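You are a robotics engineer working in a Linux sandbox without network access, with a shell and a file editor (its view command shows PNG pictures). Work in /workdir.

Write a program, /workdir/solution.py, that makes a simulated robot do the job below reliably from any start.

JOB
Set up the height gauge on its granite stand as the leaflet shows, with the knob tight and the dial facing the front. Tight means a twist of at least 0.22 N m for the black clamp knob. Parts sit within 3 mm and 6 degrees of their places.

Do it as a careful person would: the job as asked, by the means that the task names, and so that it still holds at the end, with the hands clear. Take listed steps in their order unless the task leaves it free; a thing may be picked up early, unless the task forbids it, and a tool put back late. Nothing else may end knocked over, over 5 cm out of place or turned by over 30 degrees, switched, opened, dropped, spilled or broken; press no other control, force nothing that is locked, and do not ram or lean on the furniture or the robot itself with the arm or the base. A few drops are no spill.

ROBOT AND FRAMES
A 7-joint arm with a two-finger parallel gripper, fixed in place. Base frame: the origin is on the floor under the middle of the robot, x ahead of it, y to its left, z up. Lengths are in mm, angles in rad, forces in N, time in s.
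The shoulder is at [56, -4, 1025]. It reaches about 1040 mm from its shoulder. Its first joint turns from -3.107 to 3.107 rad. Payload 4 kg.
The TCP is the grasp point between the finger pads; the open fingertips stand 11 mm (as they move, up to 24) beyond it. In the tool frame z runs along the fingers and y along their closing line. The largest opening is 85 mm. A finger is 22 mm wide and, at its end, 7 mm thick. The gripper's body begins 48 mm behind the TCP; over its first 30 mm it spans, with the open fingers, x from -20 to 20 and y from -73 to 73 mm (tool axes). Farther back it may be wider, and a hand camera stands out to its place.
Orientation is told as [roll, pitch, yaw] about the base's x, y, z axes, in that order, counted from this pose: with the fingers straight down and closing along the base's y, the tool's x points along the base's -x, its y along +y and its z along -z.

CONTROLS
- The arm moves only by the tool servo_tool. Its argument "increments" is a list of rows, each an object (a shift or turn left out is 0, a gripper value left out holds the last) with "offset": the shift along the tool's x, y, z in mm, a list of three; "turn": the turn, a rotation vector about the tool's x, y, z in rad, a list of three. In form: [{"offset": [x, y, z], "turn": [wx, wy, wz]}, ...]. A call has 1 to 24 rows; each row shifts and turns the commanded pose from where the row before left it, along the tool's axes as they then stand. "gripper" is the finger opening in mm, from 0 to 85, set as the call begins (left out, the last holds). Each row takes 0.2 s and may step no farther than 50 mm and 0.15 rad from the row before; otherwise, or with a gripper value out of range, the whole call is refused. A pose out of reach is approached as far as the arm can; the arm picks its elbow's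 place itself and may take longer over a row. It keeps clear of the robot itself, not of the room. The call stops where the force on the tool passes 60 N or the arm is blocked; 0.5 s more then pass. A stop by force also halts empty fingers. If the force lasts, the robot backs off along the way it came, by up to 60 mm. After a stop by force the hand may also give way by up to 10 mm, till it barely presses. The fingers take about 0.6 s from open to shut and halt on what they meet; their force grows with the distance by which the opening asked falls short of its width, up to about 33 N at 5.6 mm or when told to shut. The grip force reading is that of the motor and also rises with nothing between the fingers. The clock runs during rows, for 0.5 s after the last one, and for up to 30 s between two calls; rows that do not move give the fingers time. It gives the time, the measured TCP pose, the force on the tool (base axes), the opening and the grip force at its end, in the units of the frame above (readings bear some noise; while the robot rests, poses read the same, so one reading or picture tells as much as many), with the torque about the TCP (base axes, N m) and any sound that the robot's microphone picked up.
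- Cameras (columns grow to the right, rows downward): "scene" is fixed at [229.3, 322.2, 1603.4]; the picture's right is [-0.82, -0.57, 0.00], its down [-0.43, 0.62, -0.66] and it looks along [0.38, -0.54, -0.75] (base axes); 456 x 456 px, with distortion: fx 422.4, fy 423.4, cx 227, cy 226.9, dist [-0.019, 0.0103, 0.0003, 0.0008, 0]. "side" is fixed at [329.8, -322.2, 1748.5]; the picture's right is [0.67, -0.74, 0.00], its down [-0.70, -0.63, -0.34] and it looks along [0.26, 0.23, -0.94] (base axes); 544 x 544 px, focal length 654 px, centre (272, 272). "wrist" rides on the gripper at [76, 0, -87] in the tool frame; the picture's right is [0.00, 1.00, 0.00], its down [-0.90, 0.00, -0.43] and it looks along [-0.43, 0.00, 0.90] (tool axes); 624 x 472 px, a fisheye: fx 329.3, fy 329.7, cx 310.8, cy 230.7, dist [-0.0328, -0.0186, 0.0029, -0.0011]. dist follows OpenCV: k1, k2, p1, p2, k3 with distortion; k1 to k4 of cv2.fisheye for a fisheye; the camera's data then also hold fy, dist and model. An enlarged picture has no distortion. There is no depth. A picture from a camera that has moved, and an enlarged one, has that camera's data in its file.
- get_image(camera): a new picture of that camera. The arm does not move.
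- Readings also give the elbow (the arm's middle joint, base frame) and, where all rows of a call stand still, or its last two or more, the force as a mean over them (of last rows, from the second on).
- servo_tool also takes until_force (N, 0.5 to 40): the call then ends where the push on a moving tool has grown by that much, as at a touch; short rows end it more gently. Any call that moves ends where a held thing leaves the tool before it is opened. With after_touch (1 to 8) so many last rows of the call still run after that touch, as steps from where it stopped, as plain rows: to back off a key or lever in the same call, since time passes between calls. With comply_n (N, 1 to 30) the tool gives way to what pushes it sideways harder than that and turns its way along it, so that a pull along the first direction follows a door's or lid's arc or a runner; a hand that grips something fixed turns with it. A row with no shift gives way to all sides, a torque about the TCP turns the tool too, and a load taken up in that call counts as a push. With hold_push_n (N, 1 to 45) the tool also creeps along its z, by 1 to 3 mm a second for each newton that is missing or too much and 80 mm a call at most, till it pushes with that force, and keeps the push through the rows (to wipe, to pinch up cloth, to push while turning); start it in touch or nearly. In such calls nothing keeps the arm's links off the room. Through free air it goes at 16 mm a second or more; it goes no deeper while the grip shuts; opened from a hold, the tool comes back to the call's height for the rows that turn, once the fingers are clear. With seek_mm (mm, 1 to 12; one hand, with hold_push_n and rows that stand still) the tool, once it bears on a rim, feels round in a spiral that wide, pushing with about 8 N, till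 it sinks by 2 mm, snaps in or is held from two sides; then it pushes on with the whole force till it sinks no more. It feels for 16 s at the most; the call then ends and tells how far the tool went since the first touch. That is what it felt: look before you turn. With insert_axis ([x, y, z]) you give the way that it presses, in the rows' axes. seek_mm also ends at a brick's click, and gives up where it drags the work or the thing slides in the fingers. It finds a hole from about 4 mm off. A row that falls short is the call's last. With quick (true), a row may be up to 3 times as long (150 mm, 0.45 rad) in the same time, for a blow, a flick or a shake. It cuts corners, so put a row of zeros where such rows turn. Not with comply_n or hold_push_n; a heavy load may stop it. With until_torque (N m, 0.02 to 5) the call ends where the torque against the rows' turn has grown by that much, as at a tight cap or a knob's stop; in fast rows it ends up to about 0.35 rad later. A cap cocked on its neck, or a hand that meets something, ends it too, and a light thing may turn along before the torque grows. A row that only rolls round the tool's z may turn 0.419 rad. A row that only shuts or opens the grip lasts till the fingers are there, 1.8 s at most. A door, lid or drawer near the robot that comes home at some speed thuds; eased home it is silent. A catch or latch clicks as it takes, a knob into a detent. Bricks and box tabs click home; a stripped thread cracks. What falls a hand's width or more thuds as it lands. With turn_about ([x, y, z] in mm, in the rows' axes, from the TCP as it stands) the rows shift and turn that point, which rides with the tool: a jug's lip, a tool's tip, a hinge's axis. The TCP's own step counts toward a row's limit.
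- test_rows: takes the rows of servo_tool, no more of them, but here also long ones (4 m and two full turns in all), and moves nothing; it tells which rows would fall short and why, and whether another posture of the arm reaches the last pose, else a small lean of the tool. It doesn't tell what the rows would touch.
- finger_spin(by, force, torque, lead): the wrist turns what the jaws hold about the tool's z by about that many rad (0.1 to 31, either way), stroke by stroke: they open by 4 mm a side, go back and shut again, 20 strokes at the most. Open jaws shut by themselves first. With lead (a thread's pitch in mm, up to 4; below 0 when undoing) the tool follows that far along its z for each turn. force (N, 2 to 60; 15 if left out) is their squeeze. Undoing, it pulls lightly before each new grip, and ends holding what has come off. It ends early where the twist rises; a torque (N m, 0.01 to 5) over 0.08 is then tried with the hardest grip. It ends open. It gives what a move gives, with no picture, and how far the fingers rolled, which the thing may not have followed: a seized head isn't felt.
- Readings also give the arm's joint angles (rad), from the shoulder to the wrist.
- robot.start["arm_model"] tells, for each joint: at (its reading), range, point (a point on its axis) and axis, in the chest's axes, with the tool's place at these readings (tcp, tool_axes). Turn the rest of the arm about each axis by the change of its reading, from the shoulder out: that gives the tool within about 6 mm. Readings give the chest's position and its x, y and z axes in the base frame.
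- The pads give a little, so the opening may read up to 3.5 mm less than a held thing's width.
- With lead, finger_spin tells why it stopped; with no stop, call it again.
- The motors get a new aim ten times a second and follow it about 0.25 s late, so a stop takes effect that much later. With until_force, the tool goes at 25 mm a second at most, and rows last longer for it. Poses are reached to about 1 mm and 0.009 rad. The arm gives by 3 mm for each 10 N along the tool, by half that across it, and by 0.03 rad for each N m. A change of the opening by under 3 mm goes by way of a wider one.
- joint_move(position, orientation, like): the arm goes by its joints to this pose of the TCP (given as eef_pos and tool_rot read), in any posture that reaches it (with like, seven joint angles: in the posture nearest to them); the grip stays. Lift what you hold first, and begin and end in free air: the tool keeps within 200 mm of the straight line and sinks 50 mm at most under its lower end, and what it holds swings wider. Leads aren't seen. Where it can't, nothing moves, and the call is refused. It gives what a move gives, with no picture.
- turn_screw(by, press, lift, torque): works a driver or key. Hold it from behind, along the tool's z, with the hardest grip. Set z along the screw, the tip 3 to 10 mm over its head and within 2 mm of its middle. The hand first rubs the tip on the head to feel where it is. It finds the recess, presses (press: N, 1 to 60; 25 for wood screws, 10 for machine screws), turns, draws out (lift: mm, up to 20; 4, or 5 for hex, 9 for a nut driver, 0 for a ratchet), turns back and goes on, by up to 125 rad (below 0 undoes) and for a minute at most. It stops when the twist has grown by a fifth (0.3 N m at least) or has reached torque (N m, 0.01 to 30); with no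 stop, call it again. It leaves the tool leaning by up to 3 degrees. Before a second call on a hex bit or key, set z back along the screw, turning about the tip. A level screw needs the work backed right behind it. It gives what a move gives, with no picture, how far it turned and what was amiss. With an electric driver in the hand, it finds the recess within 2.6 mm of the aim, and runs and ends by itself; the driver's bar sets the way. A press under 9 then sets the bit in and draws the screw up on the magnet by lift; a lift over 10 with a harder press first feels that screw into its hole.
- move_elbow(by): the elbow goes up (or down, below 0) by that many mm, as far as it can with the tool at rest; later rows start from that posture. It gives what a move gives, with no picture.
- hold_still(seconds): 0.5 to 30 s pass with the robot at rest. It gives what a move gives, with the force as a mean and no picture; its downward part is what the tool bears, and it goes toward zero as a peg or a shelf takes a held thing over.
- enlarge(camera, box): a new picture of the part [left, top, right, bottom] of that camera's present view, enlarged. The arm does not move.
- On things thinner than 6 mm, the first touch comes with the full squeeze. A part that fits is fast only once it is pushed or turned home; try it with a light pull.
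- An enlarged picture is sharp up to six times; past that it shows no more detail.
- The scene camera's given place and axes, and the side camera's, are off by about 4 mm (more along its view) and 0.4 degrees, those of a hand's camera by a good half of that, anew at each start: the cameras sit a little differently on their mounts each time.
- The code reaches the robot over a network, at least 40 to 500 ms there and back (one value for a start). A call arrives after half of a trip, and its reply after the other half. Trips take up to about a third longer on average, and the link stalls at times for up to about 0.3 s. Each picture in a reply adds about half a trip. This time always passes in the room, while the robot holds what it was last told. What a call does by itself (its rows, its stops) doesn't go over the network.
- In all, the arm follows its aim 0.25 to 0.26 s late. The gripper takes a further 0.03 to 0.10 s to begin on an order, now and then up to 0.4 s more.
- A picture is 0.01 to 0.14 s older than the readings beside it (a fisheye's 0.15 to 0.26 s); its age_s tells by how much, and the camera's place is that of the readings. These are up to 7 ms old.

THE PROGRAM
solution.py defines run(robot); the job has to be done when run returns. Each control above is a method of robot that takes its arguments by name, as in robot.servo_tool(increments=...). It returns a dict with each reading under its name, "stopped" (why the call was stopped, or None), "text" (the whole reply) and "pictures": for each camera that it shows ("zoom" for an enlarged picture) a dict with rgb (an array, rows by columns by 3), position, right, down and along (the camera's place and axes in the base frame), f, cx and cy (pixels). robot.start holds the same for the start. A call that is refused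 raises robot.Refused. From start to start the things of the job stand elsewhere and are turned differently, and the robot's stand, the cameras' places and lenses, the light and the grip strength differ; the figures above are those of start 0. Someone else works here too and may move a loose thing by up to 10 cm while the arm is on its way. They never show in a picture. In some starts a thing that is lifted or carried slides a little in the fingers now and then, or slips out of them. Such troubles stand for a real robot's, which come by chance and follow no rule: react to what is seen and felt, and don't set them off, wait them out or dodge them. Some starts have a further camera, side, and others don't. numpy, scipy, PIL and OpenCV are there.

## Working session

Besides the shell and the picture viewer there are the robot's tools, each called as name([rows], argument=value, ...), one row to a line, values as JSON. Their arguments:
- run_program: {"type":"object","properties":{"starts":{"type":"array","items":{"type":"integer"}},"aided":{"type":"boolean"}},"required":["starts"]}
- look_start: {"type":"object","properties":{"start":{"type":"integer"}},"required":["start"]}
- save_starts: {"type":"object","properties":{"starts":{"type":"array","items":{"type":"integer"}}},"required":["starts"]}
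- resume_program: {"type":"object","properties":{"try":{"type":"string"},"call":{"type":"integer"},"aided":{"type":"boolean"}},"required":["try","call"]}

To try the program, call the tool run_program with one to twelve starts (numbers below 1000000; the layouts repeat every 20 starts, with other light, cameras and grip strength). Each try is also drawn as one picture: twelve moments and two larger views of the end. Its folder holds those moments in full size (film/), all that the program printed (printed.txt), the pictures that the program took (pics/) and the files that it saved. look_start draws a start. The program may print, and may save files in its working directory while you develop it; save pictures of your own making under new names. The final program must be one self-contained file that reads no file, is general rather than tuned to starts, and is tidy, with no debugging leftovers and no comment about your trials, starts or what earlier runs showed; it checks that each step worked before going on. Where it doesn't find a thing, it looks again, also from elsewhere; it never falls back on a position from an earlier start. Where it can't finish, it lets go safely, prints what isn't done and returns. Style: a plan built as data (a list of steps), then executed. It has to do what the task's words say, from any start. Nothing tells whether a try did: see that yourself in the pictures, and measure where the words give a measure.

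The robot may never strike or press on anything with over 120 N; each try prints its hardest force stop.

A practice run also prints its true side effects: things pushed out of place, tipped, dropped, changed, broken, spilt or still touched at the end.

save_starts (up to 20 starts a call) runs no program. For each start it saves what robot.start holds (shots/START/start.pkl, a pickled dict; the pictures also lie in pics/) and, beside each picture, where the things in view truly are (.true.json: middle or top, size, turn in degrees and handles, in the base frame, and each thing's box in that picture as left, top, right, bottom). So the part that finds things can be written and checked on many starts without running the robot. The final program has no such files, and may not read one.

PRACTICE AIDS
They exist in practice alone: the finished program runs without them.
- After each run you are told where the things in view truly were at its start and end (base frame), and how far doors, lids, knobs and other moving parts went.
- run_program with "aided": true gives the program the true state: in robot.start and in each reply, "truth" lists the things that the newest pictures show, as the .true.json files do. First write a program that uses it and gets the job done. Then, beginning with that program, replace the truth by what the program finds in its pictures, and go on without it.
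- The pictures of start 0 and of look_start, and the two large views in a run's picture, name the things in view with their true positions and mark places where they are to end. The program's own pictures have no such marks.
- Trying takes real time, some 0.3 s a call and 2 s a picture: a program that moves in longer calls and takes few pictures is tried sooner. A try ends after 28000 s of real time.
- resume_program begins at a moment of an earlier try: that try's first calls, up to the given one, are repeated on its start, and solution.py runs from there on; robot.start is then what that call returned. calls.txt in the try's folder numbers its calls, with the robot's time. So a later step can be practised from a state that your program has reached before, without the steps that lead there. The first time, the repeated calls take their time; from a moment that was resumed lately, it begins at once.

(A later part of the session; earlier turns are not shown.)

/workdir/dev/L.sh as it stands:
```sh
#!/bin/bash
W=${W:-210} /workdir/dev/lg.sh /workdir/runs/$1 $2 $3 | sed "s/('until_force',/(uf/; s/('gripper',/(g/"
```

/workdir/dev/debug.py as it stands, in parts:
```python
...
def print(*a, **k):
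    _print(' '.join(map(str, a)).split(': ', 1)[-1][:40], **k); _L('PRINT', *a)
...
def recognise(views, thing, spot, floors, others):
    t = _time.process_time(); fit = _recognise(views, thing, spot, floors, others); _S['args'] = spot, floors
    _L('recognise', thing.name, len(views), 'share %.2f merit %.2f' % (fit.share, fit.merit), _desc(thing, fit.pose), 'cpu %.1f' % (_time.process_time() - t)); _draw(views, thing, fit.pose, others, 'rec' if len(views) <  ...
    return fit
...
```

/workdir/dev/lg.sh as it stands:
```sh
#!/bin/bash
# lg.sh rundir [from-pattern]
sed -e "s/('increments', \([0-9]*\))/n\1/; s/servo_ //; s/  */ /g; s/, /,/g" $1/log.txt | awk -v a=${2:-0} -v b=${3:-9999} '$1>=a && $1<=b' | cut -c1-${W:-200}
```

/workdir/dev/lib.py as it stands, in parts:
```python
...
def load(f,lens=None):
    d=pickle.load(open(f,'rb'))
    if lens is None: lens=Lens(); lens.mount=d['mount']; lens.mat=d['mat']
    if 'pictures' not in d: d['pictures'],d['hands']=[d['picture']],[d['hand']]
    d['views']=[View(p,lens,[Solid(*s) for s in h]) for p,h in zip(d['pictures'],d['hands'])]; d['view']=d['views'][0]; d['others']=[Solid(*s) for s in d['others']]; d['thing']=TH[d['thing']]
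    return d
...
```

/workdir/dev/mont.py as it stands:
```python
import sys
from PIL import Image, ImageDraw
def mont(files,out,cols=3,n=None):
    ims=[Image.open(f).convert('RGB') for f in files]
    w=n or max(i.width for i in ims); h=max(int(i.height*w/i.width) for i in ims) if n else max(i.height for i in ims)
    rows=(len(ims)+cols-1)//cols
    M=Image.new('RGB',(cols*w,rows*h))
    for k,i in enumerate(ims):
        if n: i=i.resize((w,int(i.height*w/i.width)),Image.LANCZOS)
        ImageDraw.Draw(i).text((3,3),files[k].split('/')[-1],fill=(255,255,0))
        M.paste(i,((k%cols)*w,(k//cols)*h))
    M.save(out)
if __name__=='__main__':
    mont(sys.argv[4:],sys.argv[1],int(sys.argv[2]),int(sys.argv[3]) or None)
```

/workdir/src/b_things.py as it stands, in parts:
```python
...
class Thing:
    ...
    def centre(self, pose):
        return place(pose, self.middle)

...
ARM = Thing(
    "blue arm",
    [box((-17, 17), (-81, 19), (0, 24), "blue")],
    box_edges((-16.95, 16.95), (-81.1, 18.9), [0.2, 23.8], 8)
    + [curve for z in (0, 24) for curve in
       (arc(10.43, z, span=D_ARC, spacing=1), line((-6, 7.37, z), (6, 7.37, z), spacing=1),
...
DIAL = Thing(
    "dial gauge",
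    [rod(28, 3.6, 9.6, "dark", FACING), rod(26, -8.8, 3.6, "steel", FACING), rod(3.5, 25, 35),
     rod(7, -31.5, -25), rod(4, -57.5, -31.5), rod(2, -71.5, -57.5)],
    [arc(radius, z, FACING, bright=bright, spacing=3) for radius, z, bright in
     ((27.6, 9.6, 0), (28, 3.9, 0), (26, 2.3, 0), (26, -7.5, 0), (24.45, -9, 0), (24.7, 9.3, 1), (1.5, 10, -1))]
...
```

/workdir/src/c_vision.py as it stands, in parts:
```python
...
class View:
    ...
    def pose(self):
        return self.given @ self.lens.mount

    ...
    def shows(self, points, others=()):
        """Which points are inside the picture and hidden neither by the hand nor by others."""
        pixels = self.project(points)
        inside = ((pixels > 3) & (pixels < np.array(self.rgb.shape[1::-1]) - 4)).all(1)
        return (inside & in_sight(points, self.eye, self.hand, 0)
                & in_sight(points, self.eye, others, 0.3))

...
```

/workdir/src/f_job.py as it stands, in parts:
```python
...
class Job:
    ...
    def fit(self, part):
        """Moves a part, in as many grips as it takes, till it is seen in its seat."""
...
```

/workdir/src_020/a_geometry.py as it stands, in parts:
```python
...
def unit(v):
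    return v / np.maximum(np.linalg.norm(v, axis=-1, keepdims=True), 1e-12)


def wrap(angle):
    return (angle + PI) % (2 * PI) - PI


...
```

```bash
cd /workdir
for s in 81 92 85 77; do n=$(grep -a "PRINT.*fell short" runs/022_start$s/log.txt | head -1 | awk '{print $1}'); echo "== $s"; W=170 dev/L.sh 022_start$s $((n-3)) $((n+3)) | grep -v ">> \(fit\|find\|recover\)" | head -16; done
```

```text
== 81
101 199.3 . n3 (g18.2) p [602.2,161.0,898.0] F [-0.7,0.3,0.3] T [-0.02,0.04,0.0] w 18.1 
102 200.9 . n5 p [606.9,158.9,914.8] F [0.0,-1.3,0.6] T [0.01,-0.01,0.0] w 18.1 
102 200.9 TEXT {'out of reach,approached as far as the arm can': 'row 3 (row 3: joint 6 at its end (1 is at the shoulder); short by 14.0 mm and 0.035 rad)'} 
103 202.7 . n7 p [585.2,154.2,969.9] F [0.1,-0.6,-0.1] T [0.01,0.0,0.0] w 18.1 
103 202.7 TEXT {'out of reach,approached as far as the arm can': 'row 5 (row 5: joint 6 at its end (1 is at the shoulder); short by 14.0 mm and 0.017 rad)'} 
103 202.7 >> search brass sleeve
104 204.0 . n7 p [578.4,151.6,992.2] F [0.0,-0.5,0.0] T [0.01,0.0,0.01] w 18.1 
104 204.0 TEXT {'out of reach,approached as far as the arm can': 'row 3 (row 3: joint 6 at its end (1 is at the shoulder); short by 21.0 mm and 0.017 rad)'} 
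104 204.0 !! search Trouble('the arm fell short')
104 204.0 PRINT put the sleeve over the column: the arm fell short
105 205.4 . n3 p [579.2,151.4,997.6] F [-0.1,0.2,-0.5] T [0.01,0.02,0.03] w 18.1 
105 205.4 >> search brass sleeve
106 206.5 . n6 p [573.1,149.5,1011.5] F [0.2,-0.2,-0.2] T [0.0,0.0,0.03] w 18.1 
106 206.5 TEXT {'out of reach,approached as far as the arm can': 'row 2 (row 2: joint 6 at its end (1 is at the shoulder); short by 4.0 mm and 0.017 rad)'} 
106 206.5 !! search Trouble('the arm fell short')
106 206.5 PRINT put the sleeve over the column: the arm fell short
== 92
116 243.5 . n5 p [560.5,68.8,848.7] F [-0.2,-0.3,-0.1] T [-0.03,-0.01,0.03] w 18.0 
116 243.5 TEXT {'out of reach,approached as far as the arm can': 'row 2 (row 2: joint 1,6 at its end (1 is at the shoulder); short by 15.0 mm and 0.0 rad)'} 
117 245.0 . n10 p [559.5,68.1,902.0] F [0.4,-0.6,-0.6] T [0.0,-0.01,0.02] w 18.0 
117 245.0 TEXT {'out of reach,approached as far as the arm can': 'row 5 (row 5: joint 1,6 at its end (1 is at the shoulder); short by 21.0 mm and 0.0 rad)'} 
117 245.0 >> straighten
118 246.4 . n12 p [559.3,66.0,936.5] F [0.6,-0.6,0.5] T [0.02,0.01,0.03] w 18.0 
118 246.4 TEXT {'out of reach,approached as far as the arm can': 'row 4 (row 4: joint 1,6 at its end (1 is at the shoulder); short by 23.0 mm and 0.0 rad)'} 
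118 246.4 !! straighten Trouble('the arm fell short')
118 246.4 >> search round anvil
119 247.8 . n9 p [557.8,64.2,970.5] F [-0.2,-0.1,0.0] T [-0.04,-0.04,0.0] w 18.0 
119 247.8 TEXT {'out of reach,approached as far as the arm can': 'row 4 (row 4: joint 1,6 at its end (1 is at the shoulder); short by 22.0 mm and 0.0 rad)'} 
119 247.8 !! search Trouble('the arm fell short')
119 247.8 PRINT put the anvil into the socket: the arm fell short
120 249.3 . n4 p [556.4,61.0,999.6] F [0.0,-0.3,0.0] T [0.02,-0.03,0.0] w 18.0 
120 249.3 >> straighten
121 250.1 . n8 p [556.4,61.1,999.6] F [0.6,0.2,0.6] T [0.0,-0.04,-0.01] w 18.0 
== 85
228 444.1 . n3 (g18.0) p [582.8,-236.5,820.9] F [-0.4,0.0,0.7] T [-0.02,0.01,0.01] w 17.9 
229 445.8 . n5 p [600.1,-241.6,873.9] F [0.5,0.2,-0.4] T [-0.01,0.01,-0.02] w 17.9 
230 448.2 . n9 p [578.2,-230.6,998.1] F [0.2,0.3,0.5] T [0.01,0.03,0.03] w 17.9 
230 448.2 >> tighten
230 448.2 >> search black knob
231 450.2 . n6 p [555.7,-221.3,1052.2] F [-0.7,0.0,0.4] T [0.0,-0.01,0.05] w 17.9 
231 450.2 TEXT {'out of reach,approached as far as the arm can': 'row 5 (row 5: joint 6 at its end (1 is at the shoulder); short by 14.0 mm and 0.017 rad)'} 
231 450.2 !! search Trouble('the arm fell short')
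231 450.2 PRINT screw the knob on tight: the arm fell short
231 450.2 >> tighten
231 450.2 >> search black knob
232 451.5 . n4 p [552.1,-219.7,1061.9] F [0.4,0.6,-0.6] T [-0.01,-0.02,0.02] w 17.9 
232 451.5 TEXT {'out of reach,approached as far as the arm can': 'row 3 (row 3: joint 6 at its end (1 is at the shoulder); short by 6.0 mm and 0.017 rad)'} 
232 451.5 >> has_dropped_in black knob
233 455.3 . n16 p [549.1,-222.8,1089.0] F [0.0,0.7,0.4] T [0.01,0.02,-0.03] w 17.9 
== 77
628 2324.2 . n19 p [564.0,49.5,1000.8] F [-0.1,-0.1,0.2] T [-0.02,-0.02,0.01] w 18.2 
630 2325.3 recognise dial gauge 2 share 0.43 merit 0.66 [676.03 -5.75 885.85] yaw 136.0 tilt 21.5 | true [326.0,-156.0,9.0] -20.0 90 cpu 15.7
630 2325.3 >> examine dial gauge
631 2345.9 . n22 p [698.0,-341.1,954.1] F [0.0,-0.3,0.1] T [-0.02,0.01,0.03] w 18.2 
631 2345.9 TEXT {'out of reach,approached as far as the arm can': 'row 19 (row 19: joint 1 at its end (1 is at the shoulder); short by 4.0 mm and 0.0 rad)'} 
631 2345.9 !! examine Trouble('the arm fell short')
631 2345.9 PRINT put the dial gauge into the arm,facing the front: the arm fell short
632 2347.1 . n5 p [698.9,-338.6,970.1] F [0.3,0.5,0.4] T [-0.01,0.0,-0.01] w 18.2 
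632 2347.1 TEXT {'out of reach,approached as far as the arm can': 'row 3 (row 3: joint 1 at its end (1 is at the shoulder); short by 13.0 mm and 0.0 rad)'} 
632 2347.1 >> straighten
633 2348.4 . n10 p [700.3,-336.7,985.8] F [0.1,0.1,0.4] T [-0.02,0.01,0.0] w 18.2 
633 2348.4 TEXT {'out of reach,approached as far as the arm can': 'row 3 (row 3: joint 1 at its end (1 is at the shoulder); short by 16.0 mm and 0.0 rad)'} 
633 2348.4 !! straighten Trouble('the arm fell short')
633 2348.4 >> search dial gauge
634 2349.6 . n7 p [700.5,-334.4,1003.1] F [-0.1,-0.4,0.3] T [-0.02,0.02,-0.03] w 18.2 
634 2349.6 TEXT {'out of reach,approached as far as the arm can': 'row 3 (row 3: joint 1 at its end (1 is at the shoulder); short by 17.0 mm and 0.0 rad)'} 
```

```bash
cd /workdir && cat dev/plan.py; grep -a "PRINT\|plan_move\|recognise round\|>> put_down\|lower\| load \|FAILED\|fit round.*true\|FAULT" runs/022_start82/log.txt | grep -av ">> plan\|>> lower" | tr -s ' ' | cut -c1-180 | head -24
```

```text
exec(open('/workdir/dev/lib.py').read())
import json
NAMES={STAND:'granite gauge stand',ANVIL:'round anvil',ARM:'blue gauge arm',KNOB:'black clamp knob',DIAL:'dial gauge',SLEEVE:'brass height sleeve',HOLDER:'gauge holder',TILE:'anvil holder'}
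class Fake:
    class Refused(Exception): pass
    def __init__(s,n): s.start=pickle.load(open(f'/workdir/shots/{n}/start.pkl','rb'))
def truth(s):
    T={}
    for f in glob.glob(f'/workdir/shots/{s}/pics/*.true.json'):
        d=json.load(open(f))
        for t in (d if isinstance(d,list) else d.get('things',d)): T[t['name']]=t
    return T
def make(n):
    job=Job(Fake(n)); T=truth(n); b=job.bench
    for th,name in NAMES.items():
        t=T.get(name)
        if not t: continue
        R=turn(UP*np.radians(t['yaw']))
        if t['tilt']>45: R=R@turn(X*PI/2)
        p=frame(np.array(t['centre'])-th.centre(R))@R
        b.poses[th]=p if th is DIAL else th.on(p,740)
    if HOLDER not in b.poses and n!=12: b.poses[HOLDER]=frame(b.poses[DIAL][:3,3]*[1,1,0]+UP*740)
    t=T.get('leaflet') or dict(centre=[b.poses[STAND][0,3]+290,b.poses[STAND][1,3],0])
    cands=[t for t in T.values() if 'leaflet' in t['name']]
    x,y=t['centre'][:2]; x=max(x-60,max(p[0,3] for p in b.poses.values())+60)
    b.add_board(np.array([x,y-210,740.]),np.array([x,y+210,740.]))
    b.grid=plane_grid(np.array([600.0,0,740]),X,Y,660,3.0)[:,90:-90]
    c=b.poses[STAND][:3,3]
    b.mat=(np.abs(b.grid[...,1]-c[1])<300)&(b.grid[...,0]>c[0]-250)&(b.grid[...,0]<x)
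    job.hand.opening=85; b.poses.setdefault(ARM, frame(c+[0,200,0]))
    return job
def chain(job,part):
    out=[]; t=time.time()
    try:
        for _ in range(6):
            m=job.plan_move(part); g=m.start.pose@m.hold.pose; put=m.end.effort(next(i for i,h in enumerate(holds_of(part)) if h.cost==m.hold.cost and h.width==m.hold.width and m.start.efforts.get(i,(0,None))[1] is m.hold.pose))[1]; e=m.end.pose@put
            out.append('[c%.0f w%d l%d>%d %s]'%(m.cost,m.hold.width,np.degrees(np.arccos(-g[2,2].clip(-1,1))),np.degrees(np.arccos(-e[2,2].clip(-1,1))),'t%d'%np.degrees(np.arccos(m.end.pose[2,2].clip(-1,1))) if m.end.heading is None else 'seat%d'%np.degrees(m.end.heading)))
            job.poses[part]=m.end.afterwards.pose
            if m.end.heading==0: break
    except Trouble as e: out.append('FAIL')
    job.poses[part]=job.finder.seat_of(part)
    return part.name.split()[-1][:4]+''.join(out)+('%.0fs'%(time.time()-t) if time.time()-t>2 else '')
if __name__=='__main__':
    for n in range(20):
        job=make(n); print(n,*[chain(job,p) for p in SEATS if p in job.poses])
 0 0.0 FAULTS [('anvil', 'hover', [2.0, -0.0, 0.0]), ('knob', 'hover', [-41.0, 47.0, 0.0])]
 12 13.8 recognise round anvil 1 share 0.98 merit 5.30 [383.22 26.55 751.18] yaw 0.5 tilt 9.4 | true [387.0, 28.0, 752.0] -117.0 0 cpu 1.3
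 42 84.4 recognise round anvil 2 share 0.89 merit 6.05 [386.2 27.34 751.87] yaw -7.4 tilt 0.1 | true [387.0, 28.0, 752.0] -117.0 0 cpu 2.4
 42 84.4 << plan_move cost 1.03 w 42 pick [386.24 27.37 774.38 -0. 0. 3.21] [333.16 0. 0.34 -0.02] to 0.0 [499.64 29.97 779.71] yaw -90.1 tilt 0.0 cpu 0.6
 47 97.3 fit round anvil 0.87 n 247 [386.32 27.27 751.51] yaw 33.7 tilt 0.0 | true [387.0, 28.0, 752.0] -117.0 0
 54 106.1 load 0.86 n 246 bite 11 change [-0.7 -0.38 0.38] [-0.2 0.17 -0. ] [386.07 27.51 760.18] yaw 33.9 tilt 0.2 | true [387.0, 27.0, 760.0] -117.0 1
 61 126.9 load 0.90 n 255 bite 10 change [0.14 0.06 0.9 ] [-0.07 0.16 -0. ] [498.99 30.37 826.48] yaw -90.1 tilt 0.1 | true [499.0, 31.0, 827.0] 16.0 0
 61 126.9 FAULT ('anvil', 'hover', [2.0, -0.0, 0.0])
 64 132.8 PRINT put the anvil into the socket: the round anvil slipped out of the fingers
 73 153.8 FIT FAILED round anvil 0.07 n 20 [499.64 29.97 779.71] yaw -90.1 tilt 0.0 | true [401.0, -3.0, 756.0] -122.0 47
 83 177.6 recognise round anvil 2 share 0.48 merit 1.63 [ 614.43 -158.02 811.78] yaw -80.3 tilt 34.9 | true [401.0, -3.0, 756.0] -122.0 47 cpu 7.4
 89 197.8 recognise round anvil 2 share 0.50 merit 1.17 [ 490.71 -158.61 731.45] yaw 23.3 tilt 125.4 | true [401.0, -3.0, 756.0] -122.0 47 cpu 4.4
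 99 223.8 recognise round anvil 2 share 0.40 merit 1.24 [382.13 0.79 729.2 ] yaw -93.7 tilt 130.0 | true [401.0, -3.0, 756.0] -122.0 47 cpu 8.6
106 247.7 recognise round anvil 2 share 0.60 merit 1.08 [478.82 90.79 755.32] yaw -122.0 tilt 34.4 | true [401.0, -3.0, 756.0] -122.0 47 cpu 6.3
106 247.7 !! plan_move Trouble('no grip brings the round anvil to its place')
106 247.7 PRINT put the anvil into the socket: no grip brings the round anvil to its place
112 290.8 recognise round anvil 2 share 0.25 merit 0.75 [511.9 117.01 787.25] yaw -15.0 tilt 86.0 | true [401.0, -3.0, 756.0] -122.0 47 cpu 7.3
117 311.6 FIT FAILED round anvil 0.08 n 23 [499.64 29.97 779.71] yaw -90.1 tilt 0.0 | true [401.0, -3.0, 756.0] -122.0 47
127 335.5 recognise round anvil 2 share 0.45 merit 1.80 [602.55 -51.61 905.25] yaw -31.5 tilt 62.5 | true [401.0, -3.0, 756.0] -122.0 47 cpu 8.9
133 356.6 recognise round anvil 2 share 0.16 merit 0.33 [461.06 89.58 745.8 ] yaw -89.6 tilt 82.0 | true [401.0, -3.0, 756.0] -122.0 47 cpu 4.6
142 379.7 recognise round anvil 2 share 0.44 merit 1.49 [377.74 2.18 708.59] yaw 139.1 tilt 61.8 | true [401.0, -3.0, 756.0] -122.0 47 cpu 8.3
149 404.9 recognise round anvil 2 share 0.38 merit 1.12 [422.31 167.28 730.05] yaw 77.3 tilt 68.0 | true [401.0, -3.0, 756.0] -122.0 47 cpu 9.1
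158 432.1 recognise round anvil 2 share 0.10 merit 0.28 [ 453.17 -147.54 796.88] yaw -160.7 tilt 89.1 | true [401.0, -3.0, 756.0] -122.0 47 cpu 4.1
166 452.9 recognise round anvil 2 share 0.62 merit 2.57 [394.07 -7.21 763.26] yaw -117.0 tilt 133.0 | true [401.0, -3.0, 756.0] -122.0 47 cpu 4.8
```

```bash
cd /workdir && grep -a "PRINT\|plan_move\|recognise round\|>> put_down\|lower\| load \|FAILED\|fit round.*true\|FAULT" runs/022_start92/log.txt | grep -av ">> plan\|>> lower" | tr -s ' ' | cut -c1-180 | head -22; ls runs/022_start83/*arm*.jpg | tr '\n' ' ' | sed 's/runs.022_start83.//g'
```

```text
 0 0.0 FAULTS [('arm', 'hover', [-24.0, -32.0, 0.0]), ('sleeve', 'hover', [-47.0, 50.0, 0.0])]
 12 13.4 recognise round anvil 1 share 0.78 merit 3.95 [354.9 -88.93 755.24] yaw 0.0 tilt 0.6 | true [357.0, -87.0, 752.0] -57.0 0 cpu 1.4
 38 74.9 fit round anvil 0.87 n 248 [357.15 -86.94 752.3 ] yaw 0.0 tilt 0.0 | true [357.0, -87.0, 752.0] -57.0 0
 38 74.9 << plan_move cost 1.04 w 42 pick [357.14 -86.93 774.81 -0. -0. 2.85] [315.43 0. 0.3 -0. ] to 0.0 [511.83 -89.11 780.59] yaw 158.0 tilt 0.0 cpu 0.6
 42 80.1 FIT FAILED round anvil 0.00 n 0 [357.15 -86.94 752.3 ] yaw 148.5 tilt 0.0 | true [344.0, -3.0, 752.0] -59.0 0
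 42 80.1 PRINT put the anvil into the socket: the round anvil is not where it was
 46 86.8 FIT FAILED round anvil 0.00 n 0 [357.15 -86.94 752.3 ] yaw 148.5 tilt 0.0 | true [344.0, -3.0, 752.0] -59.0 0
 53 99.1 recognise round anvil 2 share 0.06 merit 0.14 [346.31 -55.8 781.05] yaw -101.6 tilt 134.5 | true [344.0, -3.0, 752.0] -59.0 0 cpu 1.9
 65 124.6 recognise round anvil 2 share 0.76 merit 4.94 [343.83 -2.78 752.04] yaw 0.0 tilt 0.2 | true [344.0, -3.0, 752.0] -59.0 0 cpu 2.2
 65 124.6 << plan_move cost 1.56 w 42 pick [346.23 -3.09 776.89 0.02 0.13 2.99] [331.22 0.03 0.46 -0.1 ] to 0.0 [511.83 -89.11 780.59] yaw 158.0 tilt 0.0 cpu 0.7
 70 136.6 fit round anvil 0.88 n 252 [343.62 -2.57 752.52] yaw 126.2 tilt 0.0 | true [344.0, -3.0, 752.0] -59.0 0
 77 144.7 load 0.93 n 268 bite 9 change [-0.61 0.33 -0.06] [-0.06 -0.12 0.01] [343.77 -3.03 760.72] yaw 126.1 tilt 0.2 | true [344.0, -3.0, 760.0] -59.0 0
 78 148.7 PRINT put the anvil into the socket: the round anvil slipped out of the fingers
 92 172.3 recognise round anvil 2 share 0.28 merit 0.96 [405.02 24.37 760.99] yaw 126.0 tilt 105.6 | true [319.0, -63.0, 752.0] 7.0 180 cpu 6.8
 99 194.1 recognise round anvil 2 share 0.80 merit 4.43 [319.06 -62.92 752.05] yaw 175.6 tilt 179.8 | true [319.0, -63.0, 752.0] 7.0 180 cpu 2.2
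 99 194.1 << plan_move cost 26.29 w 42 pick [322.74 -69.72 766.16 0.69 0.37 2.07] [452.21 0.35 1.13 -0.18] to None [570. 60. 761.46] yaw -90.0 tilt 90.0 cpu 16.3
103 220.2 fit round anvil 0.90 n 210 [319.1 -63.15 752.17] yaw 118.4 tilt 180.0 | true [319.0, -63.0, 752.0] 7.0 180
111 229.3 load 0.73 n 150 bite 9 change [-0.81 0.42 -0.49] [ 0.07 -0.06 -0.06] [319.03 -62.49 760.67] yaw 118.4 tilt 179.8 | true [319.0, -63.0, 760.0] 7.0 180
111 229.3 >> put_down
114 241.1 PRINT put the anvil into the socket: the round anvil slipped out of the fingers
119 247.8 PRINT put the anvil into the socket: the arm fell short
122 251.3 PRINT put the anvil into the socket: the arm fell short
f010_arm_rec.jpg f099_arm_fit.jpg f104_arm_fit.jpg f109_arm_fit.jpg f115_arm_exa.jpg f121_arm_fit.jpg f146_arm_exa.jpg f150_arm_fit.jpg f156_arm_load.jpg f163_arm_load.jpg f174_arm_exa.jpg f179_arm_fit.jpg f186_arm_load.jpg f190_arm_load.jpg f204_arm_fit.jpg f365_arm_fit.jpg f387_arm_fit.jpg 
```

```bash
cd /workdir && d=runs/022_start82; python dev/mont.py pics/m.png 2 800 $d/f099_anvil_exa.jpg $d/f106_anvil_exa.jpg $d/f166_anvil_exa.jpg $d/f142_anvil_exa.jpg runs/022_start83/f146_arm_exa.jpg runs/022_start83/f174_arm_exa.jpg; cat dev/t15.py; grep -a "recognise round\|FAILED\|fit round.*true" $d/log.txt | tr -s ' ' | awk '$1>166' | cut -c1-120 | head -12
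```

```text
exec(open('/workdir/dev/lib.py').read())
ims=[]
for f in sys.argv[1:]:
    d=load(f); t=time.time(); th=d['thing']; fit=recognise(d['views'],th,*d['args'],d['others']); p=fit.pose
    T=d['T'].get({'black knob':'black clamp knob','blue arm':'blue gauge arm','brass sleeve':'brass height sleeve'}.get(th.name,th.name),{})
    print(f[-24:],'%.2f'%fit.share,th.centre(p),'%.1f %.1f'%(np.degrees(np.arctan2(p[1,0],p[0,0])),np.degrees(np.arccos(p[2,2]))),T.get('centre'),T.get('yaw'),T.get('tilt'),'%.1fs'%(time.time()-t))
    ims+=[draw(v,th,p,d['others']) for v in d['views']]
show(ims,6,320)
170 489.5 FIT FAILED round anvil 0.42 n 140 [394.07 -7.21 763.26] yaw -146.6 tilt 133.0 | true [401.0, -3.0, 756.0] -122
181 510.1 recognise round anvil 2 share 0.41 merit 1.72 [402.07 -1.25 750.87] yaw -173.4 tilt 60.7 | true [401.0, -3.0, 
187 530.7 FIT FAILED round anvil 0.07 n 20 [499.64 29.97 779.71] yaw -90.1 tilt 0.0 | true [401.0, -3.0, 756.0] -122.0 4
198 553.3 recognise round anvil 2 share 0.22 merit 0.66 [379.5 -6.46 786.35] yaw 63.5 tilt 125.4 | true [401.0, -3.0, 75
204 573.6 recognise round anvil 2 share 0.25 merit 0.83 [408.1 151.06 783.75] yaw 130.2 tilt 119.1 | true [401.0, -3.0, 
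213 595.6 recognise round anvil 2 share 0.45 merit 1.52 [386.51 1.82 726.19] yaw 143.5 tilt 57.8 | true [401.0, -3.0, 75
220 618.7 recognise round anvil 2 share 0.13 merit 0.37 [426.03 143.75 760.7 ] yaw 43.5 tilt 118.8 | true [401.0, -3.0, 
229 640.3 recognise round anvil 2 share 0.66 merit 1.62 [ 489.13 -154.62 723.76] yaw 32.7 tilt 121.6 | true [401.0, -3.0
240 699.9 recognise round anvil 2 share 0.06 merit 0.11 [ 432.55 -184.93 788.79] yaw 139.1 tilt 52.5 | true [401.0, -3.0
250 723.9 recognise round anvil 2 share 0.16 merit 0.44 [ 476.23 -166.17 793.13] yaw -146.0 tilt 108.6 | true [401.0, -3
257 743.2 recognise round anvil 2 share 0.52 merit 1.81 [ 615.42 -157.39 810.81] yaw -95.7 tilt 37.6 | true [401.0, -3.0
267 769.4 recognise round anvil 2 share 0.24 merit 0.74 [379.55 -10.16 782.74] yaw 48.4 tilt 133.3 | true [401.0, -3.0, 
```

View /workdir/pics/m.png

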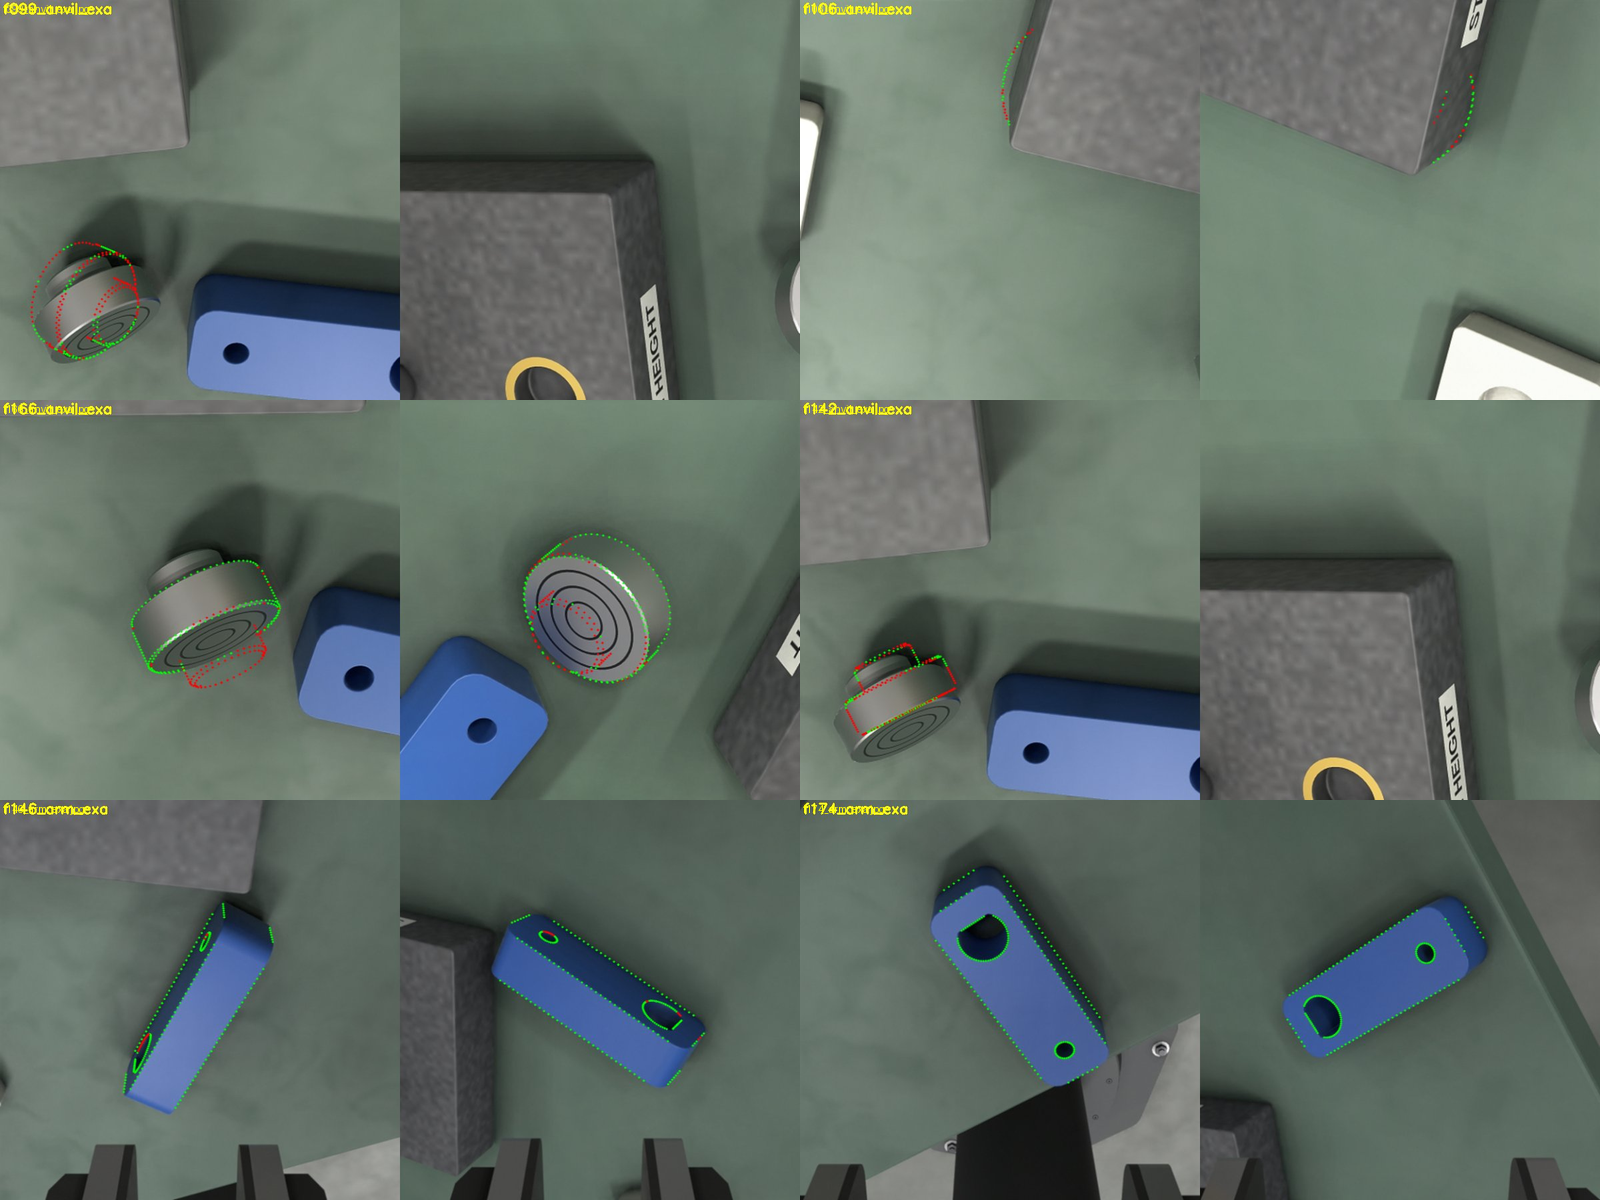

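```bash
cd /workdir && cat > dev/t21.py <<'EOF'
# recognise regression over dumps: t21.py glob...
exec(open('/workdir/dev/lib.py').read())
from multiprocessing import Pool
cv2.setNumThreads(1)
NN={'black knob':'black clamp knob','blue arm':'blue gauge arm','brass sleeve':'brass height sleeve','granite stand':'granite gauge stand'}
def one(f):
    d=load(f); th=d['thing']; T=d['T'].get(NN.get(th.name,th.name))
    if not T: return None
    t=time.process_time(); spot,floors=d['args']; fit=recognise(d['views'],th,spot,floors,d['others']); t=time.process_time()-t
    c=np.array(T['centre']); v=d['views'][0]
    near=np.linalg.norm(np.cross(c-v.eye,unit(spot-v.eye)))<28 and all(w.shows(c[None])[0] for w in d['views'])
    if fit.pose is None: return f,th.name,near,0,999,999,t,0
    tilt=np.degrees(np.arccos(np.clip(fit.pose[2,2],-1,1))); dt=abs(tilt-T['tilt'])
    if len(th.twins)>1: dt=min(dt,abs(180-tilt-T['tilt']))
    if th is DIAL and T['tilt']<5 and tilt<12: dt=max(dt,abs(np.degrees(wrap(np.arctan2(fit.pose[1,0],fit.pose[0,0])-np.radians(T['yaw'])))))
    if th is ARM and T['tilt']<5 and fit.pose[2,2]>.9: dt=max(dt,abs(np.degrees(wrap(np.arctan2(fit.pose[1,0],fit.pose[0,0])-np.radians(T['yaw'])))))
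    return f,th.name,near,fit.share,np.linalg.norm(th.centre(fit.pose)-c),dt,t,fit.merit
fs=[f for g in sys.argv[1:] for f in sorted(glob.glob(g))]
with Pool(int(os.cpu_count()) if (os:=__import__('os')) else 1) as p: R=[r for r in p.map(one,fs,1) if r]
good=[r for r in R if r[4]<9 and r[5]<12]; acc=lambda r:r[3]>(.45 if 'gauge holder' in r[1] else .55)
print('n',len(R),'good',sum(map(acc,good)),'cpu %.1f'%np.mean([r[6] for r in R]),'low shares',sorted(round(r[3],2) for r in good if 'holder' not in r[1])[:8])
for r in R:
    if (r not in good and (acc(r) or r[2])) or (r in good and not acc(r)): print('WRONG' if acc(r) else 'miss ',r[0][5:-4],'near' if r[2] else '-','share %.2f d %.0f a %.0f merit %.1f'%(r[3],r[4],r[5],r[7]))
print('false shares',sorted((round(r[3],2) for r in R if r not in good),reverse=True)[:12])
EOF
nproc; ls runs/02[0-2]*/*exa.pkl | wc -l; ls runs/02[0-2]*/*rec.pkl | wc -l; du -sh runs; df -h /workdir | tail -1; grep -a "FAULT\|plan_move\|put_down\|recognise blue" runs/022_start83/log.txt | tr -s ' ' | cut -c1-200 | sed -n 1,20p | grep -a -v ">> plan" | tail -9
```

```text
2
217
257
4.7G	runs
/dev/vda        252G  6.2G   75G   8% /
 99 186.5 << plan_move cost 5.57 w 34 pick [ 445.86 -184.53 766.8 0. -0. 4.98] [430.62 0. 0.53 2.28] to 0.0 [ 611.06 -162.8 897.96] yaw -26.2 tilt 0.1 cpu 1.3
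115 220.5 recognise blue arm 2 share 1.00 merit 4.32 [ 445.83 -144.06 751.66] yaw 15.1 tilt 0.4 | true [445.0, -144.0, 752.0] 15.0 0 cpu 3.6
115 220.5 << plan_move cost 3.22 w 34 pick [ 442.34 -131.5 766.61 -0. -0.01 4.98] [405.33 0. 0.46 2.17] to 0.0 [ 611.06 -162.8 897.96] yaw -26.2 tilt 0.1 cpu 0.2
129 249.4 FAULT ('arm', 'lift', 53, [-0.28, 0.5, 0.0])
146 285.7 recognise blue arm 2 share 0.92 merit 4.94 [ 461.5 -148.4 757.44] yaw 23.6 tilt 89.7 | true [461.0, -148.0, 757.0] -104.0 90 cpu 0.8
146 285.7 << plan_move cost 17.54 w 24 pick [ 461.37 -148.46 783.21 0. -0.01 2.3 ] [431.94 0.01 0.56 -0.48] to None [ 402. -207.82 760.43] yaw -90.0 tilt 43.0 cpu 5.9
156 306.9 >> put_down
174 350.7 recognise blue arm 2 share 1.00 merit 5.81 [ 404.98 -222.25 751.78] yaw -87.8 tilt 0.3 | true [405.0, -222.0, 752.0] 92.0 180 cpu 1.6
174 350.7 << plan_move cost 2.96 w 34 pick [ 417.94 -221.68 766.78 -0. -0. 3.18] [422.79 0.01 0.51 0.59] to 0.0 [ 611.06 -162.8 897.96] yaw -26.2 tilt 0.1 cpu 0.2
```

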